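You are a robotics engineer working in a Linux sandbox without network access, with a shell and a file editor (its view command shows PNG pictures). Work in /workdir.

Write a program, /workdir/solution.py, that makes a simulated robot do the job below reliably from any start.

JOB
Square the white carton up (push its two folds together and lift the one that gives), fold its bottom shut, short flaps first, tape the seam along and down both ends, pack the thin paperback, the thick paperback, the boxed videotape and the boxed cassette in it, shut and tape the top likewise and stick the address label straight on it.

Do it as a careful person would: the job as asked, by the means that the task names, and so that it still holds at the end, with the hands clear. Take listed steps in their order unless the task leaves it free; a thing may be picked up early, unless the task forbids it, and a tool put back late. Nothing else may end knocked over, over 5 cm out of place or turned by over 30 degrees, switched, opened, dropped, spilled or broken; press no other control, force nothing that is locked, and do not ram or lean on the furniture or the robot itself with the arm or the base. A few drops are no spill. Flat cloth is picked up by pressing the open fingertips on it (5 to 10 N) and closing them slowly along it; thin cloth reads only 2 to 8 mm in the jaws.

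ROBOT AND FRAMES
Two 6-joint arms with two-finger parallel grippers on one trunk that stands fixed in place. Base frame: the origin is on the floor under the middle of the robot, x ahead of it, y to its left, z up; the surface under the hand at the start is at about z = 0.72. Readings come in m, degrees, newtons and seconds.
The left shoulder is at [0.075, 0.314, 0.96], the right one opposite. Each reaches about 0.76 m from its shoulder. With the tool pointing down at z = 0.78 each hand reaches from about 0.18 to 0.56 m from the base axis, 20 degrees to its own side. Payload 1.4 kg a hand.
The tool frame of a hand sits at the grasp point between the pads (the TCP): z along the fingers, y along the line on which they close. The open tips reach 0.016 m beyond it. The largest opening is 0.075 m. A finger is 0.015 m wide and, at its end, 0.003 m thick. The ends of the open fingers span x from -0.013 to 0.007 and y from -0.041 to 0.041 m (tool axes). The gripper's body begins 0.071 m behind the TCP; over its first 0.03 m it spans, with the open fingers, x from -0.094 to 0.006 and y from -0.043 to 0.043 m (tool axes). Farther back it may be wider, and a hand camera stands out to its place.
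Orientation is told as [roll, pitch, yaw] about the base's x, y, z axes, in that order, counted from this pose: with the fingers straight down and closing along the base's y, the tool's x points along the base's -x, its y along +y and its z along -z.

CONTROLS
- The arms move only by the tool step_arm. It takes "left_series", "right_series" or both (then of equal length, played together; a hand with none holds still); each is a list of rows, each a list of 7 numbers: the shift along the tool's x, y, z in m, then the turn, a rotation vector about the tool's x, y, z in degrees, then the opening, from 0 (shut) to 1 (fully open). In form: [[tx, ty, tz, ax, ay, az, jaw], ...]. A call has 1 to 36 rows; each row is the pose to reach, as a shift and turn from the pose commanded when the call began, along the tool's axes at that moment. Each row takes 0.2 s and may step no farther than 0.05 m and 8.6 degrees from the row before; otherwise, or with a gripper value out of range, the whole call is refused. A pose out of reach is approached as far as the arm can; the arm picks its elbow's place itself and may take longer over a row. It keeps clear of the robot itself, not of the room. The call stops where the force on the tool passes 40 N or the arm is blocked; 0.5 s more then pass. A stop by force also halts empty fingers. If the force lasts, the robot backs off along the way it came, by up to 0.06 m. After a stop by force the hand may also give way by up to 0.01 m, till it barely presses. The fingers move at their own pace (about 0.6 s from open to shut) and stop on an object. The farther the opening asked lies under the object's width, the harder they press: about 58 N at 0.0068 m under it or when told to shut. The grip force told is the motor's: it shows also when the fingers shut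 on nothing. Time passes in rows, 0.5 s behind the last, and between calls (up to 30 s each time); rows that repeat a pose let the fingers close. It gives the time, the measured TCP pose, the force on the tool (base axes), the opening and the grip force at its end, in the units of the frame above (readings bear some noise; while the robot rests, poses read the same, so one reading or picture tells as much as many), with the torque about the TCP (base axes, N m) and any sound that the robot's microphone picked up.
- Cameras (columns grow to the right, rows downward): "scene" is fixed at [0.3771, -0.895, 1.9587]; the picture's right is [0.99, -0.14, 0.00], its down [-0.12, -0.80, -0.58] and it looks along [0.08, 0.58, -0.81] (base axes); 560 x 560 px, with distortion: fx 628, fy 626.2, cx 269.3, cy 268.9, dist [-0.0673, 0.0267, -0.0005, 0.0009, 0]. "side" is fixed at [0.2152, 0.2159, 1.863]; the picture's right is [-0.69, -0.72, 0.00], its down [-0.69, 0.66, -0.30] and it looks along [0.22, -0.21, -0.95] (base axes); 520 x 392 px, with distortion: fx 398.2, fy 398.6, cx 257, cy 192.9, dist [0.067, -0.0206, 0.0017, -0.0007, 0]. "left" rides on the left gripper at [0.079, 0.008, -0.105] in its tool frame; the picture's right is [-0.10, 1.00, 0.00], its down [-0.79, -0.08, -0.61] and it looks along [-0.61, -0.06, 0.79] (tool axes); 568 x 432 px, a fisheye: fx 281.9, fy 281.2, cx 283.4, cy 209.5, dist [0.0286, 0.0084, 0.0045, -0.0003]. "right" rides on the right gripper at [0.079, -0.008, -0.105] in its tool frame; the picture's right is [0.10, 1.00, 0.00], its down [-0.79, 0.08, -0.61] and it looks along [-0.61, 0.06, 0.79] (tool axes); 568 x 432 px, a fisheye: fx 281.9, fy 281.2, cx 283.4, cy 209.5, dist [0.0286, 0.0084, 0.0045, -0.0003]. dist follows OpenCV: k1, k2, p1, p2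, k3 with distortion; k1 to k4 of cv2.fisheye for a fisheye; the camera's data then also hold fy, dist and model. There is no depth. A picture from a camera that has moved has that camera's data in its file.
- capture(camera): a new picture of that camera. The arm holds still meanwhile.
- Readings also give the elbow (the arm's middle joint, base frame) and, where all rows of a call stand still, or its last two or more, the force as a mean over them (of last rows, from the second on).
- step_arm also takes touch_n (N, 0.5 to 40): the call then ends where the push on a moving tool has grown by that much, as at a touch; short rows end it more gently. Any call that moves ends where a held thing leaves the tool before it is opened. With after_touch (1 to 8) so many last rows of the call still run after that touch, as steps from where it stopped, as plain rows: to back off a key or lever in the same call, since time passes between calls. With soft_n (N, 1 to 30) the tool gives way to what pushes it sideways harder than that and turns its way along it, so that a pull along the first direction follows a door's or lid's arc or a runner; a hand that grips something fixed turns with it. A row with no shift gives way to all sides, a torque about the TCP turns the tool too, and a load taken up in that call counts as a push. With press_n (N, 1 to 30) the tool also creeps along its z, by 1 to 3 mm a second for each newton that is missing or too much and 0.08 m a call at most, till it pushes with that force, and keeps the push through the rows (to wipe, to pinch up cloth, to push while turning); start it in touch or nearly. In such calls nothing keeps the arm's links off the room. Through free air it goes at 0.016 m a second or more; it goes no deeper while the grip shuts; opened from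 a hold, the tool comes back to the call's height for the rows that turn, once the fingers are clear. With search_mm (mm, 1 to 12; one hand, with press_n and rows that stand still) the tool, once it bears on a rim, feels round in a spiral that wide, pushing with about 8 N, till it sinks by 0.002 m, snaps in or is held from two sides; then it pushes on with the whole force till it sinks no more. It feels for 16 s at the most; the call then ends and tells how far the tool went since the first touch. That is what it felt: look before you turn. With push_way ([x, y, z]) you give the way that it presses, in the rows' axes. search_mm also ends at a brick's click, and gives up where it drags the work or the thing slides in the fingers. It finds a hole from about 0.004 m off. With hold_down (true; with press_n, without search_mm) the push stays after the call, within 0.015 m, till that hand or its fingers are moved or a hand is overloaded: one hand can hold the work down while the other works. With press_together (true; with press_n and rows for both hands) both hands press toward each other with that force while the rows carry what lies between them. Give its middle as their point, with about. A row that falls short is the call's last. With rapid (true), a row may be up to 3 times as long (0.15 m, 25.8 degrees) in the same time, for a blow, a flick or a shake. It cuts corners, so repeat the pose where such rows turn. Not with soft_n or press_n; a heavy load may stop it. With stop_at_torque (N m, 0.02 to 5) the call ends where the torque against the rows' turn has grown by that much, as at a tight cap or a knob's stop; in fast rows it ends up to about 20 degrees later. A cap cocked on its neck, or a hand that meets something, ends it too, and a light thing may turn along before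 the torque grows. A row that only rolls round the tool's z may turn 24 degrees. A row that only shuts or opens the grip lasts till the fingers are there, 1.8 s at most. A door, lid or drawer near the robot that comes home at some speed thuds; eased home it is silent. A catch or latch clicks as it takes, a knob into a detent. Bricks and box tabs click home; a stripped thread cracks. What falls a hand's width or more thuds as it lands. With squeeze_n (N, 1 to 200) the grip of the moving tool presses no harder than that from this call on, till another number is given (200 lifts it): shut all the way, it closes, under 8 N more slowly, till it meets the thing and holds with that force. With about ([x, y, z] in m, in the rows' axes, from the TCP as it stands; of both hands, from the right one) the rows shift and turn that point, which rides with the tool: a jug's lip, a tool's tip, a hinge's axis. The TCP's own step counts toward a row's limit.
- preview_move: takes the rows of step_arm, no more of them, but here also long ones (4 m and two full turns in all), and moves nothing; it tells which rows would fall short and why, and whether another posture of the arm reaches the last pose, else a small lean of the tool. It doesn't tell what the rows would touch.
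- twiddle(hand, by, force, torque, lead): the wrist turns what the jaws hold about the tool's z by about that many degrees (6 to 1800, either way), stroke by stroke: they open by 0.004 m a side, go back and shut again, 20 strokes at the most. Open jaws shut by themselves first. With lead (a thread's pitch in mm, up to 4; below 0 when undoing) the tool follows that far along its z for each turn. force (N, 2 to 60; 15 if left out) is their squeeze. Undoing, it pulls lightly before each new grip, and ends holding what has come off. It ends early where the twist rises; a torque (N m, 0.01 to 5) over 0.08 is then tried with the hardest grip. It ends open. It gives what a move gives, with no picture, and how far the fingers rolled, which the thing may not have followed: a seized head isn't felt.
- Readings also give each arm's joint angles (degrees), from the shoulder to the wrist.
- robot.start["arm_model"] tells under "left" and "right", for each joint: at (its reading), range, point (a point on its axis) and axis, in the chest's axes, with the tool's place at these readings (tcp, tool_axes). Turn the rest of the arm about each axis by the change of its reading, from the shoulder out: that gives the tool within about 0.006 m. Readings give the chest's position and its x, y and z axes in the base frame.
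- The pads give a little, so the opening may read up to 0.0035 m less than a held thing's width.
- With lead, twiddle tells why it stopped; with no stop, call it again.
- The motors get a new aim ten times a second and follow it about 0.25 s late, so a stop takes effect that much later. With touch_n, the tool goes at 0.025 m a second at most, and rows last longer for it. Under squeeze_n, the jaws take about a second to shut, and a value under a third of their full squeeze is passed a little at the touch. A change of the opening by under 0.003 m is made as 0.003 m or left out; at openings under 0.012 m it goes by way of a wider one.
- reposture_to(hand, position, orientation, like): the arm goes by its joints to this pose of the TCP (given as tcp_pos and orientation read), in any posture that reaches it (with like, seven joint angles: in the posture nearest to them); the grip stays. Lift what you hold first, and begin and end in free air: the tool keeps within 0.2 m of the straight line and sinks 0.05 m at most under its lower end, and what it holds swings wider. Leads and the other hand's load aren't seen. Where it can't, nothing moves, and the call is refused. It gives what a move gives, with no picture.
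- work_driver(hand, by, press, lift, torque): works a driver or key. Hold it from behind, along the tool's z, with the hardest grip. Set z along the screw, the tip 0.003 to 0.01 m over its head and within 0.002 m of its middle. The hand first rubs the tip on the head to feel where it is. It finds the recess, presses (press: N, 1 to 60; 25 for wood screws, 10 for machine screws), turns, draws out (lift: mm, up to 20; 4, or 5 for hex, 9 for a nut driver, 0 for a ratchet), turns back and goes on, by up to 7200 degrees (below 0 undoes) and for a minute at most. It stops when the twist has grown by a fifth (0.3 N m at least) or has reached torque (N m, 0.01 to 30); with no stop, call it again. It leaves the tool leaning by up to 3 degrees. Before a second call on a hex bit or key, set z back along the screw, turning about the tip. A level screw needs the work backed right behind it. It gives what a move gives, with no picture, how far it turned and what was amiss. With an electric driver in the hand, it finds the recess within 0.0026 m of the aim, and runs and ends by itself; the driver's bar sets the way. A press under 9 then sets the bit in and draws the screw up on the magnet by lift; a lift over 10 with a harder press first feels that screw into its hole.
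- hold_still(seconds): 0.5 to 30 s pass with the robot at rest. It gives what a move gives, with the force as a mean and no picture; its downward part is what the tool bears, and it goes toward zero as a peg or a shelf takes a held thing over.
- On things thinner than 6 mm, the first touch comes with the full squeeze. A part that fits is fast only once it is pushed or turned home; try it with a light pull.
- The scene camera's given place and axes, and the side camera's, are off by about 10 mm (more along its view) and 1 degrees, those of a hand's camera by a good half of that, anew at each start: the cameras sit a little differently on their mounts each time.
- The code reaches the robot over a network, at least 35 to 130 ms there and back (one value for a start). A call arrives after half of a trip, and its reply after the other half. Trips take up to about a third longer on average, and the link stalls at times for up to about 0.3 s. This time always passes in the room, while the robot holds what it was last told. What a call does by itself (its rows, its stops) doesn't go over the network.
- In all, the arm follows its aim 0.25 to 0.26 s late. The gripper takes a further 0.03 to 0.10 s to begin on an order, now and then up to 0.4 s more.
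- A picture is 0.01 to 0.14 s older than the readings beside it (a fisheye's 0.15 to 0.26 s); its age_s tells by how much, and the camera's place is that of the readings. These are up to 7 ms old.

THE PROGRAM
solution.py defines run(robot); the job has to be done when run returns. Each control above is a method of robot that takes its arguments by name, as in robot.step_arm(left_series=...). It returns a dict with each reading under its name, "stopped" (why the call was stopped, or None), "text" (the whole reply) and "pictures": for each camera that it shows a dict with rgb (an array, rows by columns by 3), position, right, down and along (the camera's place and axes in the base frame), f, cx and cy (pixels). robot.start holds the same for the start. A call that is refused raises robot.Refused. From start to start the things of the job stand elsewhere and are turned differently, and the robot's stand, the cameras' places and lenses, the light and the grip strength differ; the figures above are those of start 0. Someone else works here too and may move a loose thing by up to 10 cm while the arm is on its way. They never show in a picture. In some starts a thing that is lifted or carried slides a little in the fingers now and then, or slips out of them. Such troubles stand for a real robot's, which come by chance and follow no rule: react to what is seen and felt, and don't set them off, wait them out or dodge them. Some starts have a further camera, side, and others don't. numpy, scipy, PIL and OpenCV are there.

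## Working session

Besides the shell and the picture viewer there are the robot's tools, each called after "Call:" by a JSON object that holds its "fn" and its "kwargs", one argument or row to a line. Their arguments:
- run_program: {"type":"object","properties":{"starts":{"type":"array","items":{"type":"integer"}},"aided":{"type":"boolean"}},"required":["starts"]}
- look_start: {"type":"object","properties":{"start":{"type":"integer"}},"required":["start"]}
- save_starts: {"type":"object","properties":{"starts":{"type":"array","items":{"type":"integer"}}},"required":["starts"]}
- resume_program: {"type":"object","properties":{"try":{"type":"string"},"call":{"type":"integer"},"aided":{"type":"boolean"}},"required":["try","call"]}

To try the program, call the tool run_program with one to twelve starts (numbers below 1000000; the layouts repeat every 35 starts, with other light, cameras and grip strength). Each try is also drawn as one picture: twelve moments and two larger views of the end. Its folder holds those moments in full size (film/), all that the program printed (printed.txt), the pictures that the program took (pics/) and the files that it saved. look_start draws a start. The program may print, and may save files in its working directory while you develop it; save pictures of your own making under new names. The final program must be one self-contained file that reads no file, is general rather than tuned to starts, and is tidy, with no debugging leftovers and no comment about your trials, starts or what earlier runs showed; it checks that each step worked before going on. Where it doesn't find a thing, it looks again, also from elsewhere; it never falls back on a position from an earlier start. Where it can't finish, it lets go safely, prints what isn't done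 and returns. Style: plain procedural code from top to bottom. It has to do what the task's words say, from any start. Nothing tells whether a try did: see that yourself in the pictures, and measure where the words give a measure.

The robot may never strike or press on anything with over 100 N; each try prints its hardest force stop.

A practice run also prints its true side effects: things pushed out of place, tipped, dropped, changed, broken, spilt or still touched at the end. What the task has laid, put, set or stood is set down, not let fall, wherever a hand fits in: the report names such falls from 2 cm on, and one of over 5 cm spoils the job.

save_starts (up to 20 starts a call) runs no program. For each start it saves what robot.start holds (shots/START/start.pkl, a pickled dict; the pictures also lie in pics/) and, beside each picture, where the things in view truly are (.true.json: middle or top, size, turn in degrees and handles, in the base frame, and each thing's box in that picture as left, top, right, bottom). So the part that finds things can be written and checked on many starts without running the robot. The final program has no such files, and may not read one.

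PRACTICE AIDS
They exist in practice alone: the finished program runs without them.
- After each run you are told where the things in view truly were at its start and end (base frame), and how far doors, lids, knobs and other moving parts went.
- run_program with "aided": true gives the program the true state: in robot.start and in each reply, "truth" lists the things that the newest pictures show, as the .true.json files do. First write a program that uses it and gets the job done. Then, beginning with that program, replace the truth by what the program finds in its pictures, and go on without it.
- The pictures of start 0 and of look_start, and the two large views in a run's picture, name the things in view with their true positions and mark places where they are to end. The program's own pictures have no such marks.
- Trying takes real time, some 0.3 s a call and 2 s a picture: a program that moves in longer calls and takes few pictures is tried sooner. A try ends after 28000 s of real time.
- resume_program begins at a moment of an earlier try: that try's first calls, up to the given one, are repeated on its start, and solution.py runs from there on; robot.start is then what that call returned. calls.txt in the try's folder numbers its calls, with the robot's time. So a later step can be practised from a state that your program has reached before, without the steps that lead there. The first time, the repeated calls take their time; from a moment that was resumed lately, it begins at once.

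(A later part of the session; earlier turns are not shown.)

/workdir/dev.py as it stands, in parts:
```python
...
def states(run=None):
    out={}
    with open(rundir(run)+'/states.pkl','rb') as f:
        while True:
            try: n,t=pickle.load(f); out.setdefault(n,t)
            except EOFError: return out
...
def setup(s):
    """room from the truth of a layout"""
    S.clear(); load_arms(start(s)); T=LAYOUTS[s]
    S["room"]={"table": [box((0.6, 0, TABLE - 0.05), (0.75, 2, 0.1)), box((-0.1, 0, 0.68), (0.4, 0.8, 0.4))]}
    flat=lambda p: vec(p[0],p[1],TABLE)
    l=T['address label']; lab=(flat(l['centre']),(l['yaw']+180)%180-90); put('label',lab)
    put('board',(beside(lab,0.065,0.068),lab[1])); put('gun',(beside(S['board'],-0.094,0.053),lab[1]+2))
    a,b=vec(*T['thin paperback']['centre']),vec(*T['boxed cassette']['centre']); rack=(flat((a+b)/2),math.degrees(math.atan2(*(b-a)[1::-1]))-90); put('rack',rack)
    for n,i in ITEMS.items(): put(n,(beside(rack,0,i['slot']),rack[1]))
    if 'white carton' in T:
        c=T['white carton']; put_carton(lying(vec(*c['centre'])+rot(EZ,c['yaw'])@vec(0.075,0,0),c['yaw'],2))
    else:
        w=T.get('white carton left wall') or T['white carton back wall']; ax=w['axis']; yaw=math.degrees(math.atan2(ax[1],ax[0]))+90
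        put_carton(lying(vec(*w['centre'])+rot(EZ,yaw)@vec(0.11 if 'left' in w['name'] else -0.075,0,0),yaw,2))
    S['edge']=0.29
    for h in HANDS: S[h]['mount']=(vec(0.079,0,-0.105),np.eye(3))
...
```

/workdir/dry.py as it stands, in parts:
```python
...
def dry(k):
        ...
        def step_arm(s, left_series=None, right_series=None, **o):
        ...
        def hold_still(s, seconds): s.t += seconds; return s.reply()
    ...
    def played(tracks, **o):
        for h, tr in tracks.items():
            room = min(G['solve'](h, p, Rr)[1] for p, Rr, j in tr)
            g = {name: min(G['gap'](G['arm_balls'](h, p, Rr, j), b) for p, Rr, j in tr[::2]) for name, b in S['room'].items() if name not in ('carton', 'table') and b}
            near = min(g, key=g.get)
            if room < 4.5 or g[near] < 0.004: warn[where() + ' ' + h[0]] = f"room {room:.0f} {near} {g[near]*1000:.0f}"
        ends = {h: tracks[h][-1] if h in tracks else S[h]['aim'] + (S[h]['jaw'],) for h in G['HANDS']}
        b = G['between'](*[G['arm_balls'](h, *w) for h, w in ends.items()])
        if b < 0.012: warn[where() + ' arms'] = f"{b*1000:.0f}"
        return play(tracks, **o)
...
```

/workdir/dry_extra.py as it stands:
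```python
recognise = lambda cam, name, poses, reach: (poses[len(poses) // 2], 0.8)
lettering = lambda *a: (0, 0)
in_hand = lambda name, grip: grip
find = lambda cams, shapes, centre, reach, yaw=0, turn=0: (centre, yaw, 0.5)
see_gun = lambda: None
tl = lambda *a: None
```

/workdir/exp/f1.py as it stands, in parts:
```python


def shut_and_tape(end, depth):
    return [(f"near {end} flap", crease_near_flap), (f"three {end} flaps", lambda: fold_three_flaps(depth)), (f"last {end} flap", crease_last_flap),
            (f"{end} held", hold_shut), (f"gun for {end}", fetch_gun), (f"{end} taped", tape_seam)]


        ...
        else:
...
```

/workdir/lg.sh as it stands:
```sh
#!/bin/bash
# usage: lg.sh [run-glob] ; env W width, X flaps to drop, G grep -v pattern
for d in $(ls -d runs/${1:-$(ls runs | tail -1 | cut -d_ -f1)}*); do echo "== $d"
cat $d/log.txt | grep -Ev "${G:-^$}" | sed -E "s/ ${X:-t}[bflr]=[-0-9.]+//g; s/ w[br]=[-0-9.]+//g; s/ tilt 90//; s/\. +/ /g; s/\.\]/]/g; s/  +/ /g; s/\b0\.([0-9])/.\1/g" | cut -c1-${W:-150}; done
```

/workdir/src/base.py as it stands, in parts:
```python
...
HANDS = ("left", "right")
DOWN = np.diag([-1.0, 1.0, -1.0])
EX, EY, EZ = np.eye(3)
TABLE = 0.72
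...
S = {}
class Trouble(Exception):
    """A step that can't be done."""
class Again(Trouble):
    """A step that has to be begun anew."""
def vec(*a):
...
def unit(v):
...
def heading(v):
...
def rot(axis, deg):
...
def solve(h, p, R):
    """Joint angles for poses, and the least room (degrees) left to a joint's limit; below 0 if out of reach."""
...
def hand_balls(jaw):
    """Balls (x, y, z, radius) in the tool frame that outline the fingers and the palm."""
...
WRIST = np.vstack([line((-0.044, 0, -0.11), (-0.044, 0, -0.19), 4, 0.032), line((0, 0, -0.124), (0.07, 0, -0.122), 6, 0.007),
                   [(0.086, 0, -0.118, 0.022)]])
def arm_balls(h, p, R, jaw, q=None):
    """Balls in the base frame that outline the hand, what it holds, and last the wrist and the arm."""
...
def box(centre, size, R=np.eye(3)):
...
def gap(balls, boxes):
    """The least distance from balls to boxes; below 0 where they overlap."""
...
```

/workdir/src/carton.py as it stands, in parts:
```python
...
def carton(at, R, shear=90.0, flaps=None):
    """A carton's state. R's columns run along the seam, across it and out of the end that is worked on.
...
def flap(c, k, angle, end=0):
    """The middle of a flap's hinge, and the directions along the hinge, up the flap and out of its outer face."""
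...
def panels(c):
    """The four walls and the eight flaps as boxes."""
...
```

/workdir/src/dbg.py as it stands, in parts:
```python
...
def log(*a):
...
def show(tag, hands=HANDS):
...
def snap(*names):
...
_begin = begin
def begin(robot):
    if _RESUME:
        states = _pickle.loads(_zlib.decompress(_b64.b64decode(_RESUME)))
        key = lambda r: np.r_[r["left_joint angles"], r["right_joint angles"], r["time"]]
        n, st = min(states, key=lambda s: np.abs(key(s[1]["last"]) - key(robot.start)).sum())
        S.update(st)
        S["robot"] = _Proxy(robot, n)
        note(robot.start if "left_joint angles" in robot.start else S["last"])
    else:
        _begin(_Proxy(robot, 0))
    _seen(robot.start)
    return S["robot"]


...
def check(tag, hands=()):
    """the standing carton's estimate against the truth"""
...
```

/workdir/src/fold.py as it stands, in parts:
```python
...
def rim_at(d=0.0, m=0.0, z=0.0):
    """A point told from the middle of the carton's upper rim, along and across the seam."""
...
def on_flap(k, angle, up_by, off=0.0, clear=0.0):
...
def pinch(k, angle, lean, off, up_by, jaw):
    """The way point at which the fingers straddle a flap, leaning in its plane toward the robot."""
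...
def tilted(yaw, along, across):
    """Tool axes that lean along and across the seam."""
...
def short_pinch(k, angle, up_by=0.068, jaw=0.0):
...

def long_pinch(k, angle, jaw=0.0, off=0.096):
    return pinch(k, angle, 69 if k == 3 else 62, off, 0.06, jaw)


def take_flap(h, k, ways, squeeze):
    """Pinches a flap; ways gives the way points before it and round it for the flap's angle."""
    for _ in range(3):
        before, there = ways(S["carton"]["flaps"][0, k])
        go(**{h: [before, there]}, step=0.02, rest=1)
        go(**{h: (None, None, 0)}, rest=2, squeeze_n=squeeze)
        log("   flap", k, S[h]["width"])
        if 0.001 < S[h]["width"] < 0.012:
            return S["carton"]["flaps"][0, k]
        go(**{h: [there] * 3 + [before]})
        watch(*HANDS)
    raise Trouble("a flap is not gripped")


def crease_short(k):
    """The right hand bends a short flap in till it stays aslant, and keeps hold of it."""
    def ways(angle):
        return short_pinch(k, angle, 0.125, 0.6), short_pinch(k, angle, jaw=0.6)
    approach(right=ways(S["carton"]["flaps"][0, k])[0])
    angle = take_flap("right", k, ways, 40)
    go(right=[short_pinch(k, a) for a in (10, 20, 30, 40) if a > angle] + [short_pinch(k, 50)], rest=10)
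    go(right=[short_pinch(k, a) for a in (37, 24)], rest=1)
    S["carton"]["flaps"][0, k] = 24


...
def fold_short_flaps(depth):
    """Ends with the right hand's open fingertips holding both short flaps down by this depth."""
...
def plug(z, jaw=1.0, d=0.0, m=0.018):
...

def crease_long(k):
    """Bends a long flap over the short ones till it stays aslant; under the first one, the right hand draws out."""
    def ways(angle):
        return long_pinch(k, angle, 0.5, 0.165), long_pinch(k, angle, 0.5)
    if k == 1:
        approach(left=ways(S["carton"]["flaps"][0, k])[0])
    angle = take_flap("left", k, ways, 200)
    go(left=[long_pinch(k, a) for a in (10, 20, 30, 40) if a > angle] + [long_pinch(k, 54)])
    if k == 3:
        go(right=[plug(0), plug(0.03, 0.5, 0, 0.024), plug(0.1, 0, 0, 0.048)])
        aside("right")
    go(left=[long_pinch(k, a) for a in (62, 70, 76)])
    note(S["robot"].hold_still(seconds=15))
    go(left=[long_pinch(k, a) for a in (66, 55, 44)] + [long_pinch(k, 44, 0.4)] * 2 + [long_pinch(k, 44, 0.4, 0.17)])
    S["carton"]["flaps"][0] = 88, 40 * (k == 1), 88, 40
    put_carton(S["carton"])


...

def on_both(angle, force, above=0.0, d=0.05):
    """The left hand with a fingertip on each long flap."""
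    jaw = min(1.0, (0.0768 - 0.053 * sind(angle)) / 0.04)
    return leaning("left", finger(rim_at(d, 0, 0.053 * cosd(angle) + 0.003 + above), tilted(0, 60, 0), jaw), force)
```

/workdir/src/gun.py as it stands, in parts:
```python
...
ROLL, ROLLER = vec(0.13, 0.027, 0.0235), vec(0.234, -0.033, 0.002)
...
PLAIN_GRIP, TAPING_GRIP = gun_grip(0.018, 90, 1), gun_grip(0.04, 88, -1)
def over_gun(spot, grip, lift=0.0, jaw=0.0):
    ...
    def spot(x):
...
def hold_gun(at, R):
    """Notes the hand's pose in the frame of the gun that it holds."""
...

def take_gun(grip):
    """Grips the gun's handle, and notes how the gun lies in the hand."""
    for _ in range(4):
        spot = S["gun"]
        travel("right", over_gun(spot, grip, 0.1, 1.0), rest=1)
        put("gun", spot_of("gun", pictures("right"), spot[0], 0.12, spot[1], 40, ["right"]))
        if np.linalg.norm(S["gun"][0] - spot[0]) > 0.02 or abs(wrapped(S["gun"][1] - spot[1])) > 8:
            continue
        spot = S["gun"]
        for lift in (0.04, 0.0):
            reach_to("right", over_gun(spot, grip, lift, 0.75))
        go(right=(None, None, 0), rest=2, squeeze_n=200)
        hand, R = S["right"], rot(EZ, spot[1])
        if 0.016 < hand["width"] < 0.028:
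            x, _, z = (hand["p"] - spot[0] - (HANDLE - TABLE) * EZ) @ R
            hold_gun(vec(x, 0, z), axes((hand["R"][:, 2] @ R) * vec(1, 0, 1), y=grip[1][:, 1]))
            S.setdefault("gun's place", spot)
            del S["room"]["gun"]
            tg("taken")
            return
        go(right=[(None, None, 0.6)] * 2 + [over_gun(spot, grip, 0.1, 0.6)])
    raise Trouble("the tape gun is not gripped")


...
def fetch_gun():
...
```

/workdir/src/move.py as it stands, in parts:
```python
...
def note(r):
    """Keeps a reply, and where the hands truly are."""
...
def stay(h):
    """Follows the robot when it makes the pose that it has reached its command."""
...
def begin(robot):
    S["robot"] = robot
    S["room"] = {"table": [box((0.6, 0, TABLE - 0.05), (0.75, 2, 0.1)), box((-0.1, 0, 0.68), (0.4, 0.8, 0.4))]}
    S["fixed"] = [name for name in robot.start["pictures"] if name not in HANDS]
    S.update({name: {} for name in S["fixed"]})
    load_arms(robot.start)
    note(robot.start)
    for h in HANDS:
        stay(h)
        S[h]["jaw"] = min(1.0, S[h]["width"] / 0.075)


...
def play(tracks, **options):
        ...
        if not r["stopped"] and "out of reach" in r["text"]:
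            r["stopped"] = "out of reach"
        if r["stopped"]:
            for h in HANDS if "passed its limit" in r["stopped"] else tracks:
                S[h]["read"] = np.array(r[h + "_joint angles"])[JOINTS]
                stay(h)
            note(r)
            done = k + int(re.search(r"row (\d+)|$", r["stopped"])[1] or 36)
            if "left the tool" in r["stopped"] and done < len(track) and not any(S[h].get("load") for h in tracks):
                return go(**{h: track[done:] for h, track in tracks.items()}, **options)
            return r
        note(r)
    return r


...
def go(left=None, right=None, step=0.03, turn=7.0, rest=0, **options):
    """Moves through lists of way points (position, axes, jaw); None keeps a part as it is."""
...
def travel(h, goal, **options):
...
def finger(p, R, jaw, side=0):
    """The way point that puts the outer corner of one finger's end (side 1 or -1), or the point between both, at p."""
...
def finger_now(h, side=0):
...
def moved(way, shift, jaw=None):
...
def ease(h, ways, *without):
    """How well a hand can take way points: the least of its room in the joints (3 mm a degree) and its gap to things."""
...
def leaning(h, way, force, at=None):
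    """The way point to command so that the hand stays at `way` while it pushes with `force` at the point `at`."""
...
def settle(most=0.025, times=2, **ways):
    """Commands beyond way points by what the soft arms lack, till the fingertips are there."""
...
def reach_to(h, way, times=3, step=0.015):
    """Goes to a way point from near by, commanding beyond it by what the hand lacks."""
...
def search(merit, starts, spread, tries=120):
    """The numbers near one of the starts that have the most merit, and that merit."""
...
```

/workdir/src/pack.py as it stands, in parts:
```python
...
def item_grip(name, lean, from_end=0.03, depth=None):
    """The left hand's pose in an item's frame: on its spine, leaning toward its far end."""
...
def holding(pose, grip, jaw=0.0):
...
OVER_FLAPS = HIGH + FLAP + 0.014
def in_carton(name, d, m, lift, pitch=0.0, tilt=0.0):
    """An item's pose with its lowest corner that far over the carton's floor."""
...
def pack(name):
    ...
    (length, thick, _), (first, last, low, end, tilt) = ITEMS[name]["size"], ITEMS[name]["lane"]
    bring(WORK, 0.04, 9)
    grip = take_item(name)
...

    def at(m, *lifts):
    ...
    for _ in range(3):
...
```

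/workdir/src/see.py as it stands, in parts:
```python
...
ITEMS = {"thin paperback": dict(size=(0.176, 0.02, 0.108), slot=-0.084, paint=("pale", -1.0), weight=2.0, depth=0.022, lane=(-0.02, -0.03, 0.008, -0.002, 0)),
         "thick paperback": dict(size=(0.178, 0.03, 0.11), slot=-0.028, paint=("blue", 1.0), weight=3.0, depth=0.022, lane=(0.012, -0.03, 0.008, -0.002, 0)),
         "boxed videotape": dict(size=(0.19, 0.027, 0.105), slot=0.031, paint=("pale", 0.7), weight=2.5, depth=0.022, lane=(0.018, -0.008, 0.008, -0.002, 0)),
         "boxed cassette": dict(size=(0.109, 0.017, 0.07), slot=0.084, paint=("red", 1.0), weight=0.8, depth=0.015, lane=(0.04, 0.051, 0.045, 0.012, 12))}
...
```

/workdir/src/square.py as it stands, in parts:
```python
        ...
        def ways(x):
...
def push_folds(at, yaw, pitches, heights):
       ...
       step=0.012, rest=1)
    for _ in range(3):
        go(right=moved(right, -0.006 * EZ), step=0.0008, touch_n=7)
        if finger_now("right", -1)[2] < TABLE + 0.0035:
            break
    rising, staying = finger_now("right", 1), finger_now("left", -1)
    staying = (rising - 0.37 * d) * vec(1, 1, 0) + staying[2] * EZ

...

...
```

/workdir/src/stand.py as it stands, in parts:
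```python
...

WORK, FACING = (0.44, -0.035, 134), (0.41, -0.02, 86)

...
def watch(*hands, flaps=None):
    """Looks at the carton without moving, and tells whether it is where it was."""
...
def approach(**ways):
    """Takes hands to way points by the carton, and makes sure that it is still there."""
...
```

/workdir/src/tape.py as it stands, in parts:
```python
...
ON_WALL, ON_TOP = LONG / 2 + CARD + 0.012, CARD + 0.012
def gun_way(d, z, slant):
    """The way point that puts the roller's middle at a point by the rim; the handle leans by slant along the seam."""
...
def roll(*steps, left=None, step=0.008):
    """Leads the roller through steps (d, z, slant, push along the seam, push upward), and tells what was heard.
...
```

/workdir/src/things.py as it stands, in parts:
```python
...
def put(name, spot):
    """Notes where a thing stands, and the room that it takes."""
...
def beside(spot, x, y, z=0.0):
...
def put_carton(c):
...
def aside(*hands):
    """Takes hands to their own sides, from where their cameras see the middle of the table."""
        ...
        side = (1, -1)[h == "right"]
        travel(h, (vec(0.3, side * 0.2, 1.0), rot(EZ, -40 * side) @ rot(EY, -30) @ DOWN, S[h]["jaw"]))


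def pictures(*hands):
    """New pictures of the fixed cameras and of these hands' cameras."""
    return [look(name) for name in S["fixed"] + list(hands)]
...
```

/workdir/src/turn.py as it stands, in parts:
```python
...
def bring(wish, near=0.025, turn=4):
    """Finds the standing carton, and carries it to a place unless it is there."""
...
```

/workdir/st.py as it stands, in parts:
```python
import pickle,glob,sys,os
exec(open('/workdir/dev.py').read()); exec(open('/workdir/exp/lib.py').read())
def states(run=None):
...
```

```bash
cd /workdir && cat > /tmp/b.py <<'E'
exec(open('/workdir/dev.py').read())
st=states('085_start1')
S.update(st[457]); 
z=0.785
for x in (0.42,0.44,0.46,0.48):
  for az in (122,128,134,140):
    out=[]
    for y in (-0.06,-0.035,0.0):
        c=carton((x,y,z),rot(EZ,az),90,[[88,0,88,36],[0]*4]); put_carton(c)
        o=[]
        for lean in (69,76):
            p,R,j=pinch(1,76,lean,0.102,0.056,0.04)
            q,room=solve('left',p,R); o.append(f"{room:.0f}")
        out.append('/'.join(o))
    print(x,az,out,np.round(q))
c=carton((0.44,-0.035,z),rot(EZ,134),90,[[88,0,88,36],[0]*4]); put_carton(c)
for lean in (66,69,72,76):
  for off,up in ((0.1,0.06),(0.104,0.06),(0.104,0.055),(0.108,0.055),(0.104,0.05)):
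    g=[];r=[];w=[]
    for a in (54,62,70,76):
        p,R,j=pinch(1,a,lean,off,up,0.04); q,room=solve('left',p,R); b=arm_balls('left',p,R,0.04,q)
        g.append(gap(b,[panels(c)[7]])); r.append(room); w.append(gap(b,[panels(c)[0],panels(c)[4]]))
    print(lean,off,up,round(1000*min(g)),np.round(r),np.round(1000*vec(*w)))
E
python3 /tmp/b.py
```

```text
0.42 122 ['8/-2', '8/-3', '9/-4'] [ 11.  46. 146. -96.  30.  71.]
0.42 128 ['1/-7', '0/-9', '0/-11'] [  14.   47.  151. -103.   39.   72.]
0.42 134 ['-4/-12', '-6/-14', '-7/-17'] [  19.   48.  155. -109.   49.   74.]
0.42 140 ['-8/-15', '-10/-18', '-13/-22'] [  24.   50.  159. -114.   60.   75.]
0.44 122 ['12/2', '12/1', '14/1'] [ 11.  47. 142. -91.  29.  70.]
0.44 128 ['5/-3', '5/-5', '5/-6'] [ 13.  47. 147. -98.  38.  72.]
0.44 134 ['0/-7', '-1/-10', '-2/-12'] [  17.   48.  151. -104.   48.   73.]
0.44 140 ['-4/-11', '-6/-14', '-8/-17'] [  22.   48.  155. -109.   59.   74.]
0.46 122 ['15/6', '16/5', '18/5'] [ 10.  47. 137. -87.  28.  70.]
0.46 128 ['9/1', '9/-1', '9/-2'] [ 13.  47. 142. -94.  37.  72.]
0.46 134 ['4/-4', '3/-5', '2/-7'] [ 16.  47. 147. -99.  47.  73.]
0.46 140 ['0/-7', '-2/-9', '-4/-12'] [  21.   48.  151. -104.   57.   74.]
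0.48 122 ['19/9', '20/9', '19/9'] [  9.  48. 132. -83.  28.  70.]
0.48 128 ['13/4', '12/3', '13/2'] [ 12.  48. 138. -89.  36.  72.]
0.48 134 ['8/0', '7/-1', '6/-3'] [ 15.  47. 143. -95.  46.  73.]
0.48 140 ['4/-3', '2/-5', '0/-8'] [ 19.  47. 146. -99.  56.  74.]
66 0.1 0.06 2 [28. 21. 11.  4.] [26. 21. 14.  8.]
66 0.104 0.06 6 [27. 20. 11.  3.] [27. 21. 14.  8.]
66 0.104 0.055 6 [27. 19. 10.  2.] [24. 19. 12.  7.]
66 0.108 0.055 10 [26. 18.  9.  1.] [24. 19. 13.  7.]
66 0.104 0.05 8 [26. 18.  9.  1.] [21. 16. 11.  6.]
69 0.1 0.06 5 [23. 15.  6. -0.] [27. 21. 13.  7.]
69 0.104 0.06 9 [23. 15.  6. -1.] [27. 21. 14.  8.]
69 0.104 0.055 9 [21. 13.  5. -2.] [24. 19. 12.  7.]
69 0.108 0.055 13 [21. 13.  4. -3.] [24. 19. 12.  7.]
69 0.104 0.05 11 [20. 12.  4. -3.] [21. 17. 11.  6.]
72 0.1 0.06 9 [17. 10.  2. -4.] [27. 21. 13.  7.]
72 0.104 0.06 13 [17.  9.  1. -5.] [27. 21. 14.  8.]
72 0.104 0.055 13 [15.  8.  0. -6.] [24. 19. 12.  7.]
72 0.108 0.055 17 [15.  7. -0. -6.] [25. 19. 12.  7.]
72 0.104 0.05 15 [14.  7. -1. -6.] [21. 16. 11.  6.]
76 0.1 0.06 13 [10.  3. -4. -9.] [27. 20. 13.  7.]
76 0.104 0.06 15 [  9.   2.  -4. -10.] [28. 21. 14.  8.]
76 0.104 0.055 17 [  8.   1.  -5. -10.] [25. 19. 12.  7.]
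76 0.108 0.055 21 [  7.   1.  -6. -11.] [25. 19. 12.  7.]
76 0.104 0.05 19 [  7.   0.  -6. -11.] [22. 16. 10.  6.]
```

```bash
cd /workdir && cat > /tmp/rooms.py <<'E'
exec(open('/workdir/dev.py').read())
st=states('085_start1'); S.update(st[480+20]); 
for h in HANDS: S[h].update(load=[],weight=None)
hold_gun(*TAPING_GRIP); S['right'].update(load=[])
T=[box((-0.04,0,0.66),(0.4,0.9,0.4))]
def room(h,ways):
    r=min(float(solve(h,w[0],w[1])[1]) for w in ways)
    n=len(hand_balls(0.3))+len(WRIST)+5
    g=min(gap(arm_balls(h,w[0],w[1],0.3)[:n],T) for w in ways)
    return f"{r:3.0f}"+('!' if g<0.005 else ' ')
def stages():
    R=S['carton']['R']
    def G(d,z,s,a=0,u=0): return leaning("right",gun_way(d,z,s),R@vec(a,0,u),rim_at(d,0,z))
    def push(angle, force, clear=0.0):
        way = finger(on_flap(0, angle, np.interp(angle, (30, 60, 100), (0.06, 0.056, 0.048)), 0, clear), tilted(0, np.interp(angle, (30, 95), (42, 55)), 0), 0)
        return leaning("left", way, -force * flap(S["carton"], 0, angle)[3])
    bear=leaning("left", finger(on_flap(0, 106, 0.044), tilted(0, 74, 0), 0), -13 * EZ, rim_at(0.105))
    return [room('right',[short_pinch(0,a) for a in (0,50)]+[short_pinch(0,0,0.125)]),room('right',[short_pinch(2,a) for a in (0,50)]+[short_pinch(2,0,0.125)]),
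      room('left',[push(20,0,0.025),push(100,6),bear]),
      room('left',[long_pinch(3,a) for a in (0,54,76)]+[long_pinch(3,44,0.4,0.17),long_pinch(3,0,0.4,0.165)]),
      room('left',[pinch(1,a,72,0.104,0.057,0) for a in (0,54,76)]+[pinch(1,a,72,0.17,0.057,0) for a in (0,44)]),
      room('left',[on_both(44,0*EZ,0.055,0.15),on_both(90,-18*EZ),on_both(90,0*EZ,0.035,0.13)]),
      room('right',[G(-0.175,-0.045,-64),G(-ON_WALL,-0.055,-64,4),G(-ON_WALL,0.003,-62,3.5)]),
      room('right',[G(-0.1,0.033,0),G(0.11,ON_TOP,20,0,-4)]),
      room('right',[G(0.14,-0.014,64),G(ON_WALL,-0.055,64,-4),G(ON_WALL,-0.055,28,-3)])]
print('          sh0 sh2 push l3  l1  both far top near')
for z in (0.785,0.858):
  for x in (0.44,0.46,0.48):
    for az in (124,129,134):
      o=[]
      for y in (-0.035,0.015):
        put_carton(carton((x,y,z),rot(EZ,az),90,[[88,0,88,36],[0]*4])); o.append(''.join(stages()))
      print(z,x,az,' | '.join(o))
E
python3 /tmp/rooms.py
```

```text
          sh0 sh2 push l3  l1  both far top near
0.785 0.44 124  42  41  28 -10   4  29  16  48  25  |  26  38  23 -19!  3  26  14  51  33 
0.785 0.44 129  39  41  26  -9! -1! 26  23  46  20  |  31  34  20 -18! -1! 22  21  52  29 
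0.785 0.44 134  36  37  25  -6! -5! 25  27  42  15  |  36  29  18 -17! -7! 20  27  51  23 
0.785 0.46 124  38  38  32  -7   8  33  20  51  26  |  20  31  27 -15   6  30  18  52  35 
0.785 0.46 129  39  34  30  -6   3  30  27  48  20  |  26  26  25 -14   3  26  25  52  29 
0.785 0.46 134  36  28  29  -4  -1  28  15  44  15  |  31  20  23 -13! -3  23  22  51  23 
0.785 0.48 124  33  31  36  -4  12  37  24  51  26  |  12  22  32 -10  10  35  22  53  36 
0.785 0.48 129  37  25  34  -3   7  34  23  50  21  |  20  15  29 -10   7  31  29  52  29 
0.785 0.48 134  35  19  33  -1   3  32  -4  46  15  |  25   7  27  -9   2  27   7  51  23 
0.858 0.44 124  21  24  30  11  19  39  26  58  34  | -16  14  25   7  16  37  24  54  33 
0.858 0.44 129  26  19  28  12  17  37  31  58  33  |   2   7  23   7  15  34  29  60  37 
0.858 0.44 134  30  12  27  14  14  35  28  54  29  |  11  -3  21   8  12  31  34  62  35 
0.858 0.46 124  14  15  34  13  21  43  29  60  37  | -27   1  30   9  19  41  27  57  36 
0.858 0.46 129  20   7  32  14  20  40  32  59  33  | -14 -18  27   9  17  37  33  63  39 
0.858 0.46 134  25  -5  30  15  17  38  19  54  29  |   2 -27  25  10  16  35  25  61  35 
0.858 0.48 124   5   1  38  15  24  47  33  63  38  | -34 -24  34  11  21  45  31  59  38 
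0.858 0.48 129  13 -21  36  15  23  44  27  59  33  | -27 -32  31  11  20  41  33  64  40 
0.858 0.48 134  19 -28  34  17  19  42   4  53  29  | -20 -39  29  12  19  38  12  60  35 
```

```bash
cd /workdir && cat >> /tmp/rooms.py <<'E'
print('pack')
for x in (0.44,0.46,0.48):
  for az in (124,129,134,139):
    o=[]
    for y in (-0.035,0.015):
      put_carton(carton((x,y,0.7865),rot(EZ,az),90,[[0]*4,[90]*4])); r=''
      for name in ITEMS:
       for lean in (33,40):
        grip=item_grip(name,lean)
        (length, thick, _), (first, last, low, end, tilt) = ITEMS[name]["size"], ITEMS[name]["lane"]
        camera = (grip[0] + grip[1] @ WRIST[-1, :3])[0] + WRIST[-1, 3]
        d, pitch = (length / 2 - camera) / 2, 47 - heading(-grip[1][::-2, 2])
        at=lambda m,*lifts:[in_carton(name, np.interp(z, (0.09, OVER_FLAPS), (d, d / 2)), m, z, np.interp(z, (0.06, OVER_FLAPS), (0, pitch)), tilt) for z in lifts]
        r+=room('left',[holding(p,grip) for p in at(first,OVER_FLAPS,0.16,0.12,0.09,0.06,low)+at(last,low,end)])
      o.append(r)
    print(x,az,' | '.join(o))
E
python3 /tmp/rooms.py | sed -n '/pack/,$p'
```

```text
pack
0.44 124   4   8  10  14  10  14  25  34  |  21  24  26  29  26  29  39  44 
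0.44 129   7  11  11  14  10  14  25  35  |  23  26  27  29  27  30  40  45 
0.44 134  10  13  11  14  10  14  26  36  |  25  28  27  30  27  30  41  46 
0.44 139  11  14  10  13   9  13  27  36  |  26  29  27  29  26  29  41  47 
0.46 124 -21 -10  -3   2  -3   3  14  27  |  11  14  18  21  18  22  31  38 
0.46 129 -11  -3  -2   3  -3   3  16  28  |  14  17  19  22  19  22  32  39 
0.46 134  -5   0  -2   3  -3   3  17  29  |  16  19  19  22  19  23  33  41 
0.46 139  -2   3  -3   2  -5   1  17  30  |  18  21  19  22  19  22  34  41 
0.48 124 -32 -29 -26 -23 -26 -22  -0  18  |  -5   1   7  11   8  13  22  31 
0.48 129 -29 -26 -25 -22 -25 -22   2  20  |   1   6   9  12   9  13  23  33 
0.48 134 -27 -24 -25 -22 -25 -22   3  21  |   5   9  10  13   9  13  24  34 
0.48 139 -25 -22 -25 -22 -26 -23   5  22  |   8  11  10  13   9  13  25  35 
```

```bash
cd /workdir && grep -h '!!' runs/0[6-8]*/log.txt | sed -E 's/[0-9.]+/#/g' | sort | uniq -c | sort -rn | head; cat > /tmp/b.py <<'E'
exec(open('/workdir/dev.py').read())
seen=set()
for d in sorted(glob.glob('runs/0[6-8]*/states.pkl')):
    if not re.search('left the tool',open(d.replace('states.pkl','log.txt')).read() if glob.glob(d.replace('states.pkl','log.txt')) else ''): continue
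    st=states(d.split('/')[1])
    for k,s in st.items():
        if s['last']['stopped'] and 'left the tool' in s['last']['stopped']:
            print(d,k,s['last']['stopped'][:400], s.get('done',[''])[-1:])
E
python3 /tmp/b.py | tail -5
```

```text
     27    !! call # step_arm stopped in row # (right hand): the force on the tool passed its limit at # N (the readings are from after the stop); the commanded pose is now the me
      6    !! call # step_arm stopped in row # (left hand): the held thing left the tool; the commanded pose is now the measured one
      4    !! call # step_arm stopped in row # (left hand): the force on the tool passed its limit at # N (the readings are from after the stop); the commanded pose is now the mea
      1    !! call # step_arm stopped in row # (right hand): the force on the tool passed its limit at # N (the readings are from after the stop); the commanded pose is now the m
      1    !! call # step_arm stopped in row # (left hand): the force on the tool passed its limit at # N (the readings are from after the stop); the commanded pose is now the me
      1    !! call # step_arm stopped in row # (left hand): the arm was blocked (hand on something outside); the commanded pose is now the measured one
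runs/085_start0/states.pkl 72 stopped in row 3 (left hand): the held thing left the tool; the commanded pose is now the measured one ['square']
runs/085_start1/states.pkl 72 stopped in row 3 (left hand): the held thing left the tool; the commanded pose is now the measured one ['square']
runs/087_start0/states.pkl 99 stopped in row 3 (left hand): the held thing left the tool; the commanded pose is now the measured one ['square']
runs/087_start4/states.pkl 65 stopped in row 3 (left hand): the held thing left the tool; the commanded pose is now the measured one ['square']
runs/087_start4/states.pkl 289 stopped in row 3 (left hand): the held thing left the tool; the commanded pose is now the measured one ['laid']
```

```bash
cd /workdir && python3 - <<'E'
import re
def sub(f,a,b,n=1):
    s=open(f).read(); assert s.count(a)>=1,(f,a); open(f,'w').write(s.replace(a,b) if n==0 else s.replace(a,b,n))
open('sub.py','w').write('''def sub(f,a,b,n=1):
    f='/workdir/'+(f if '/' in f else 'src/'+f+'.py')
    s=open(f).read(); assert s.count(a)>=1,(f,a); assert n==0 or s.count(a)==1,(f,a,s.count(a)); open(f,'w').write(s.replace(a,b))
def between_(f,a,b,new):
    f='/workdir/'+(f if '/' in f else 'src/'+f+'.py')
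    s=open(f).read(); i=s.index(a); j=s.index(b,i+1) if b else len(s); open(f,'w').write(s[:i]+new+s[j:])
''')
E
python3 - <<'E'
exec(open('/workdir/sub.py').read())
sub('move','''    S["room"] = {"table": [box((0.6, 0, TABLE - 0.05), (0.75, 2, 0.1)), box((-0.1, 0, 0.68), (0.4, 0.8, 0.4))]}
''','''    S["room"] = {"table": [box((0.6, 0, TABLE - 0.05), (0.75, 2, 0.1))], "trunk": [box((-0.04, 0, 0.66), (0.4, 0.9, 0.4))]}
''')
sub('move','''def begin(robot):''','''def renew(h):
    """Makes the pose that a hand has reached its command, so that the command is known again."""
    r = S["last"]
    try:
        r = S["robot"].reposture_to(hand=h, position=r[h + "_tcp_pos"], orientation=r[h + "_orientation"], like=r[h + "_joint angles"])
    except S["robot"].Refused:
        return
    stay(h)
    note(r)


def begin(robot):''')
sub('move','''                stay(h)
            note(r)
            done''','''                stay(h)
            for h in HANDS:
                S[h]["unsure"] = "passed its limit" not in r["stopped"]
            note(r)
            done''')
sub('things','''S[h]["jaw"]))

''','''S[h]["jaw"]))
        if S[h].pop("unsure", False):
            renew(h)

''')
sub('square','''    for _ in range(3):
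        go(right=moved(right, -0.006 * EZ), step=0.0008, touch_n=7)
        if finger_now("right", -1)[2] < TABLE + 0.0035:
            break
''','''    for z in np.arange(4, -7, -2) / 1000:
        go(right=moved(right, z * EZ))
        if z < 0.003 and S["right"]["force"][2] > 6.5:
            break
''')
sub('stand','WORK, FACING = (0.44, -0.035, 134)','WORK, FACING = (0.44, -0.03, 130)')
sub('pack','bring(WORK, 0.04, 9)','bring(WORK, 0.02, 7)')
E
cat > exp/p1.py <<'E'


def run(robot):
    robot = begin(robot)
    def lag(tag):
        log(tag, S["last"]["time"], *[np.round(S[h]["lag"], 1) for h in HANDS])
    for k in range(3):
        aside(*HANDS); lag("aside")
        go(left=moved(S["left"]["aim"] + (1,), vec(0.05, 0.05, -0.05)), right=moved(S["right"]["aim"] + (1,), vec(0.05, -0.05, -0.05))); lag("away")
        if k == 0:
            note(robot.step_arm(left_series=[[0, 0, -0.02, 3, 0, 0, 1]], right_series=[[0.02, 0, 0, 0, 3, 0, 1]])); lag("desync")
        if k == 1:
            for h in HANDS:
                renew(h); lag("renewed"); log(S["last"]["text"][-400:])
E
./mk.sh exp/p1.py
```

```text
(no output)
```

Call:
{"fn": "run_program", "kwargs": {
  "starts": [9]
}}

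```text
start 9: the program ran to its end; ended at 18 s after 12 calls; force stops 0; side effects: none; picture: runs/089_start9/film.png
truly, at the start (base frame, m): white carton middle [0.495, 0.045, 0.722], turned -90.0 degrees; thin paperback middle [0.639, 0.417, 0.782], turned -132.0 degrees; white carton inside top [0.437, 0.045, 0.798], turned -90.0 degrees; thick paperback middle [0.601, 0.375, 0.783], turned -132.0 degrees; boxed videotape middle [0.561, 0.331, 0.78], turned -132.0 degrees; boxed cassette middle [0.525, 0.292, 0.763], turned -132.0 degrees; address label middle [0.445, -0.448, 0.803], turned -90.0 degrees; white carton back bottom flap middle [0.393, -0.105, 0.731], turned to 0.0 degrees (shut 90.0, open 0.0); white carton front bottom flap middle [0.393, 0.045, 0.722], turned to 0.0 degrees (shut 90.0, open 0.0); white carton left bottom flap middle [0.397, 0.08, 0.728], turned to 0.0 degrees (shut 90.0, open 0.0); white carton back wall middle [0.494, -0.105, 0.731], turned to 178.0 degrees (shut 90.0, open 0.0); white carton left wall middle [0.495, 0.08, 0.728], turned to 2.0 degrees (shut 90.0, open 0.0); white carton back top flap middle [0.596, -0.105, 0.731], turned to 0.0 degrees (shut 90.0, open 0.0); white carton front top flap middle [0.596, 0.045, 0.722], turned to 0.0 degrees (shut 90.0, open 0.0); white carton left top flap middle [0.592, 0.08, 0.728], turned to 0.0 degrees (shut 90.0, open 0.0); blue tape gun middle [0.508, -0.306, 0.757], turned 2.0 degrees
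truly, at the end (base frame, m): white carton middle [0.495, 0.045, 0.722], turned -90.0 degrees; thin paperback middle [0.639, 0.417, 0.782], turned -132.0 degrees; white carton inside top [0.437, 0.045, 0.798], turned -90.0 degrees; thick paperback middle [0.601, 0.375, 0.783], turned -132.0 degrees; boxed videotape middle [0.561, 0.331, 0.78], turned -132.0 degrees; boxed cassette middle [0.525, 0.292, 0.763], turned -132.0 degrees; address label middle [0.445, -0.448, 0.803], turned -90.0 degrees; white carton right bottom flap middle [0.397, -0.14, 0.724], turned to -0.0 degrees (shut 90.0, open 0.0); white carton back bottom flap middle [0.393, -0.105, 0.731], turned to 0.0 degrees (shut 90.0, open 0.0); blue tape gun middle [0.508, -0.306, 0.757], turned 2.0 degrees; white carton left bottom flap middle [0.397, 0.08, 0.728], turned to 0.0 degrees (shut 90.0, open 0.0); white carton right wall middle [0.494, -0.14, 0.724], turned to 2.0 degrees (shut 90.0, open 0.0); label feeder middle [0.471, -0.448, 0.765], turned -90.0 degrees; white carton back wall middle [0.494, -0.105, 0.731], turned to 178.0 degrees (shut 90.0, open 0.0); white carton front bottom flap middle [0.393, 0.045, 0.722], turned to 0.0 degrees (shut 90.0, open 0.0); taping board middle [0.51, -0.38, 0.724], turned -90.0 degrees
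truly, parts that move: white carton back bottom flap turns from 90 (shut) to 0 (open) degrees: 0 at the start, 0 to 0 on the way, 0 at the end; white carton front bottom flap turns from 90 (shut) to 0 (open) degrees: 0 at the start, 0 to 0 on the way, 0 at the end; white carton left bottom flap turns from 90 (shut) to 0 (open) degrees: 0 at the start, 0 to 0 on the way, 0 at the end; white carton back wall turns from 90 (shut) to 0 (open) degrees: 178 at the start, 178 to 178 on the way, 178 at the end; white carton left wall turns from 90 (shut) to 0 (open) degrees: 2 at the start, 2 to 2 on the way, 2 at the end; white carton back top flap turns from 90 (shut) to 0 (open) degrees: 0 at the start, 0 to 0 on the way, 0 at the end; white carton front top flap turns from 90 (shut) to 0 (open) degrees: 0 at the start, 0 to 0 on the way, 0 at the end; white carton left top flap turns from 90 (shut) to 0 (open) degrees: 0 at the start, 0 to 0 on the way, 0 at the end
```

```bash
cd /workdir && W=200 ./lg.sh
```

```text
== runs/089_start9
aside 6.7 [-.2 -.2 .3 -.8 -.6 -.1] [-0 -.1 .1 -.7 -.6 -.7]
away 7.9 [-.3 .4 .2 -1.3 -1.3 -1.4] [-.1 .5 -.1 -1.3 -.9 -1.4]
desync 8.6 [ 2.7 .5 3.5 -5.2 2.5 2.2] [ 1.1 .5 -1.9 -.9 -.6 1.2]
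aside 11.1 [ 4 .2 4.5 -6.3 5.2 4.2] [ .7 .2 -1.9 -.3 .2 2.5]
away 12.3 [ 2.6 .4 4.1 -7.8 2.8 2.1] [ 1.1 .7 -2.4 -2.3 -1.9 .4]
renewed 13.1 [0 0 0 .4 .3 .4] [ 1.2 .7 -2.4 -1.5 -1.5 1.3]
t_tcp_pos: [.3377, -.2618, .9416]
right_orientation: [-.3, -27.3, 39.5]
right_wrist_force: [.6, .8, 1.7]
right_wrist_torque: [-.05, .07, -.07]
right_width: .0749
right_grasp_force: .1
right_joint angles: [3.5, -10.6, .0, 123.9, 43.8, 74.6, -32.8]
right_elbow: [.0319, -.3021, 1.22]
chest position: [-.0001, -.0001, .96]
chest axes: [[1.0, .0, .0], [.0, 1.0, .0], [.0, .0, 1.0]]
renewed 13.8 [0 0 0 .3 .2 .4] [ 0 -.1 0 0 0 -.1]
t_tcp_pos: [.3377, -.2619, .9414]
right_orientation: [-.3, -27.3, 39.4]
right_wrist_force: [.6, .0, -1.2]
right_wrist_torque: [.02, .01, -.01]
right_width: .0749
right_grasp_force: .0
right_joint angles: [3.5, -10.5, .0, 123.9, 43.8, 74.6, -32.7]
right_elbow: [.0319, -.3021, 1.22]
chest position: [-.0001, -.0001, .96]
chest axes: [[1.0, .0, .0], [.0, 1.0, .0], [.0, .0, 1.0]]
aside 16.6 [ .2 .2 -.2 .6 .6 .4] [ .1 -.2 -.5 1.2 .8 1 ]
away 17.8 [-.1 .2 .2 -1.2 -1 -1.1] [ 0 .3 -.2 -1.1 -1 -1.2]
```

```bash
cd /workdir && for s in 0 2 3 4; do grep -E "^ +\[(held|creased 1)|l tip" runs/087_start$s/log.txt | cut -c1-190 | sed -E 's/\. +/ /g; s/\.\]/]/g; s/  +/ /g' | grep -A1 -E "creased 1|held" | grep -v "^--" ; echo; done
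```

```text
 [creased 1] t=361.4 n=212 at [443 -39 858] az 135.6 sh 89 fl [87 45 88 42] seen 0.78 | err [ 0 -1 -1] -0.4 tilt 90 | b42 f42 l88 l88 r88
 [held] t=369.7 n=221 at [444 -39 858] az 135.4 sh 89 fl [90 86 90 86] seen 0.76 | err [-0 -1 -1] -0.6 tilt 90 | b90 f90 l90 l89 r90
 l tip [50 0 3] err [-56 -3 62] rerr [-1 18 -1] F [ 1 1 17] w 0.0434
 [creased 1] t=860.1 n=561 at [452 -38 784] az 134.8 sh 90 fl [88 28 88 38] seen 0.81 | err [-1 0 -1] -0.2 tilt 90 | b25 f37 l86 l89 r85
 [held] t=869.1 n=570 at [451 -39 784] az 136.5 sh 90 fl [90 86 90 86] seen 0.75 | err [-0 0 -1] 0.5 tilt 90 | b24 f90 l90 l89 r90
 l tip [49 -7 3] err [-58 -7 59] rerr [-3 18 -1] F [-0 -1 17] w 0.0444


 [creased 1] t=316.7 n=180 at [427 -62 857] az 132.5 sh 90 fl [85 39 88 34] seen 0.75 | err [ 0 0 -3] -0.1 tilt 90 | b33 f38 l86 l90 r85
 [held] t=325.1 n=189 at [429 -61 857] az 132.2 sh 90 fl [90 89 90 89] seen 0.88 | err [ 1 -0 -2] -0.3 tilt 90 | b90 f90 l90 l90 r90
 l tip [52 2 17] err [-52 -4 77] rerr [ 0 17 -0] F [-0 0 16] w 0.0444
 [creased 1] t=825.1 n=527 at [444 -37 785] az 134.0 sh 89 fl [88 27 88 38] seen 0.71 | err [-0 0 -1] -1.5 tilt 90 | b28 f35 l85 l90 r85
 [held] t=834.1 n=536 at [443 -39 785] az 136.5 sh 89 fl [90 85 90 90] seen 0.80 | err [-1 0 -1] -0.0 tilt 90 | b28 f90 l90 l90 r90
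 l tip [56 -9 14] err [-52 -5 70] rerr [-1 16 -0] F [ 1 0 17] w 0.044

 [creased 1] t=291.6 n=165 at [447 -48 855] az 132.5 sh 89 fl [89 44 88 42] seen 0.79 | err [-3 -2 -4] -0.6 tilt 90 | b42 f42 l87 l89 r87
 [held] t=300.2 n=174 at [448 -48 855] az 132.5 sh 90 fl [90 88 90 86] seen 0.75 | err [-3 -2 -4] 0.4 tilt 90 | b90 f90 l90 l90 r90
 l tip [47 -0 5] err [-59 -7 65] rerr [-2 18 -1] F [-1 0 17] w 0.0437
 [creased 1] t=825.6 n=529 at [450 -44 783] az 129.3 sh 90 fl [88 28 88 38] seen 0.74 | err [-3 -1 -2] -0.8 tilt 90 | b27 f37 l86 l90 r85
 [held] t=834.8 n=538 at [446 -46 783] az 132.2 sh 89 fl [90 84 90 88] seen 0.68 | err [-3 -0 -2] 0.1 tilt 90 | b27 f90 l90 l90 r90
 l tip [ 48 -13 3] err [-57 -12 58] rerr [-5 18 -1] F [ 0 1 18] w 0.0442
```

```bash
cd /workdir && python3 - <<'E'
exec(open('/workdir/sub.py').read())
between_('fold','def long_pinch(','def take_flap','')
between_('fold','def take_flap','def crease_short','''def take_flap(h, k, ways, squeeze):
    """Pinches a flap; ways gives the way points before it and round it for the flap's angle."""
    for _ in range(3):
        before, there = ways(S["carton"]["flaps"][0, k])
        go(**{h: [before, there]}, step=0.02, rest=1)
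        settle(times=k % 2, **{h: there})
        go(**{h: (None, None, 0)}, rest=2, squeeze_n=squeeze)
        log("   flap", k, S[h]["width"])
        if 0.001 < S[h]["width"] < 0.012:
            return S["carton"]["flaps"][0, k]
        go(**{h: [there] * 3 + [before]})
        watch(*HANDS)
    raise Trouble("a flap is not gripped")


''')
between_('fold','def crease_long','def on_both','''def crease_long(k, plugged=False):
    """Bends a long flap over the short ones till it stays aslant; a right hand that holds these down draws out meanwhile."""
    lean = next((lean for lean in (76, 73, 70) if solve("left", *pinch(k, 78, lean, 0.104, 0.058, 0)[:2])[1] > 0), 67)

    def way(angle, jaw=0.0, off=0.104):
        return pinch(k, angle, lean, off, 0.058, jaw)
    if not plugged:
        approach(left=way(S["carton"]["flaps"][0, k], 0.5, 0.17))
    angle = take_flap("left", k, lambda a: (way(a, 0.5, 0.17), way(a, 0.5)), 200)
    go(left=[way(a) for a in (10, 20, 30, 40) if a > angle] + [way(54)])
    if plugged:
        go(right=[plug(0), plug(0.03, 0.5, 0, 0.024), plug(0.1, 0, 0, 0.048)])
        aside("right")
    go(left=[way(a) for a in (62, 70, 78)])
    log("   lean", lean); snap(); check("78", ["left"])
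    note(S["robot"].hold_still(seconds=15))
    go(left=[way(a) for a in (66, 55, 44)] + [way(44, 0.4)] * 2 + [way(44, 0.4, 0.175)])
    S["carton"]["flaps"][0, [0, 2, k]] = 88, 88, 40
    put_carton(S["carton"])


def fold_three_flaps(depth):
    bring(WORK, 0.03, 7); check("creased 0")
    fold_short_flaps(depth)
    crease_long(3, True)


def crease_long_flaps():
    """Creases the long flaps till both lean in so far that one open hand spans the gap."""
    for least in (34, 34, 33, 31, 29):
        bring(WORK, 0.035, 6); check("creased")
        k = min((1, 3), key=lambda k: S["carton"]["flaps"][0, k])
        if S["carton"]["flaps"][0, k] > least:
            return
        crease_long(k)
    raise Trouble("a long flap doesn't stay bent")


def hold_shut():
    crease_long_flaps()
    approach(left=on_both(44, 0 * EZ, 0.055, 0.15))
    go(left=on_both(44, 0 * EZ, 0.055))
    reach_to("left", on_both(44, 0 * EZ, 0.02), 1)
    go(left=[on_both(angle, -force * EZ) for angle, force in ((44, 0), (55, 4), (66, 9), (78, 14), (90, 18))], step=0.012)
    watch("right", flaps=(90, 88, 90, 88)); check("held", ["left"])
    _, across, height = (finger_now("left") - rim_at()) @ S["carton"]["R"]
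    if abs(across) > 0.006 or height > 0.012:
        go(left=[on_both(44, 0 * EZ), on_both(44, 0 * EZ, 0.055)])
        S["carton"]["flaps"][0, 1::2] = 40
        raise Again("the long flaps are not both held down")


''')
sub('exp/f1.py''',''' (f"last {end} flap", crease_last_flap),''','') if False else None
s=open('/workdir/exp/f1.py').read().replace(''' (f"last {end} flap", crease_last_flap),''',''); open('/workdir/exp/f1.py','w').write(s)
sub('dev.py'.replace('dev.py','./dev.py'),'''S["room"]={"table": [box((0.6, 0, TABLE - 0.05), (0.75, 2, 0.1)), box((-0.1, 0, 0.68), (0.4, 0.8, 0.4))]}''','''S["room"]={"table": [box((0.6, 0, TABLE - 0.05), (0.75, 2, 0.1))], "trunk": [box((-0.04, 0, 0.66), (0.4, 0.9, 0.4))]}''')
E
grep -n "long_pinch" src/*.py; grep -n '"table"' src/*.py
```

```text
src/gun.py:29:    board, things = S["board"], obstacles("table", "gun", "board")
src/gun.py:37:        return min(gap(gun_balls(spot(x)), things), ease("right", ways, "table", "gun", "board"), (vec(0.165, 0.13) - np.abs(rests)).min(),
src/gun.py:104:    lift = max((0.025, 0.09), key=lambda z: min(ease("right", [over_gun(spot, S["grip"], z) for spot in spots[1:-1]], "table", "board"), 0.008))
src/move.py:43:    S["room"] = {"table": [box((0.6, 0, TABLE - 0.05), (0.75, 2, 0.1))], "trunk": [box((-0.04, 0, 0.66), (0.4, 0.9, 0.4))]}
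src/pack.py:82:    things = obstacles("table", "rack", *ITEMS)
src/square.py:32:    least = min(gap(flat_rim(at, yaw), obstacles("table", "carton")) + 0.008, at[0] - FOLD * abs(d[0]) - 0.07 * abs(d[1]) - S["edge"])
src/square.py:39:            options.append((min(ease(h, [fold_ways(at, yaw, (pitch, pitch))[k], later], "table", "carton"), 0.02) - pitch * 2e-4, pitch))
src/square.py:53:    (at, yaw), things = flat_spot(), obstacles("table", "carton")
src/square.py:88:                            key=lambda x: min(ease(h, ways(x), "table", "carton"), 0.02)))
src/stand.py:75:    things = obstacles("table", "carton")
src/stand.py:109:    log("   stand", x, room, goal["at"], heading(goal["R"][:, 0]), min(gap(carton_balls(posed(s, 0.004, 0)), obstacles("table", "carton")) for s in np.linspace(0, 1, 9)))
src/turn.py:23:    wish, things = vec(*goal, 36, pitch, 0, 36, pitch, 0), obstacles("table", "carton")
```

```bash
cd /workdir && python3 - <<'E'
exec(open('/workdir/sub.py').read())
sub('gun','''def take_gun(grip):
    """Grips the gun's handle, and notes how the gun lies in the hand."""
    for _ in range(4):
''','''def room_at_gun(spot, grip):
    return ease("right", [over_gun(spot, grip, lift, 0.64) for lift in (0, 0.04)], "table", "board", "gun")


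def drag_gun(shift):
    """Slides the gun with the fingertips pressed on the middle of its tape roll."""
    hub, R = beside(S["gun"], *ROLL[:2], 0.786 - TABLE), rot(EZ, S["gun"][1]) @ rot(EY, -15) @ DOWN
    travel("right", finger(hub + 0.03 * EZ, R, 0))
    reach_to("right", finger(hub + 0.008 * EZ, R, 0))
    go(right=[leaning("right", finger(hub + part * shift, R, 0), 8 * part * unit(shift) - 12 * EZ) for part in (0, 0.3, 1)], step=0.008, rest=1)
    show("dragged", ["right"])
    go(right=[(S["right"]["p"], R), (S["right"]["p"] + 0.05 * EZ,)])
    put("gun", (S["gun"][0] + shift, S["gun"][1]))


def take_gun(grip):
    """Grips the gun's handle, and notes how the gun lies in the hand."""
    for _ in range(6):
''')
sub('gun','''        spot = S["gun"]
        for lift in (0.04, 0.0):
            reach_to("right", over_gun(spot, grip, lift, 0.75))
''','''        spot = S["gun"]
        log("   room at gun", room_at_gun(spot, grip))
        if room_at_gun(spot, grip) < 0:
            drag_gun(max((rot(EZ, a) @ vec(0.03, 0, 0) for a in range(0, 360, 30)), key=lambda s: room_at_gun((spot[0] + s, spot[1]), grip)))
            continue
        for lift in (0.04, 0.0):
            reach_to("right", over_gun(spot, grip, lift, 0.64))
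''')
E
cat > exp/t1.py <<'E'


def run(robot):
    robot = begin(robot)
    fetch_gun()
E
RES="087_start6:219" ./mk.sh exp/t1.py && V=1 python3 dry.py
```

```text
   parking [-0.1999 -0.0059 41.461 ] 0.02
   room at gun 0.01373738335258705
   room at gun 0.021495015296506045
   reach_to:435<take_gun:1523<shift_gun:1546<fetch_gun:1558 r room 54 gun -10
   take_gun:1524<shift_gun:1546<fetch_gun:1558 r room 56 gun -12
   lay_gun:1538<shift_gun:1552<fetch_gun:1558 r room 26 board -2
   reach_to:435<take_gun:1523<fetch_gun:1559 r room 9 gun -0
   take_gun:1524<fetch_gun:1559 r room 9 gun -12
dry 0: calls 12 pictures 7 sim 401s cpu 1s done ['found', 'square', 'stood', 'near bottom flap', 'three bottom flaps', 'last bottom flap', 'bottom held']
```

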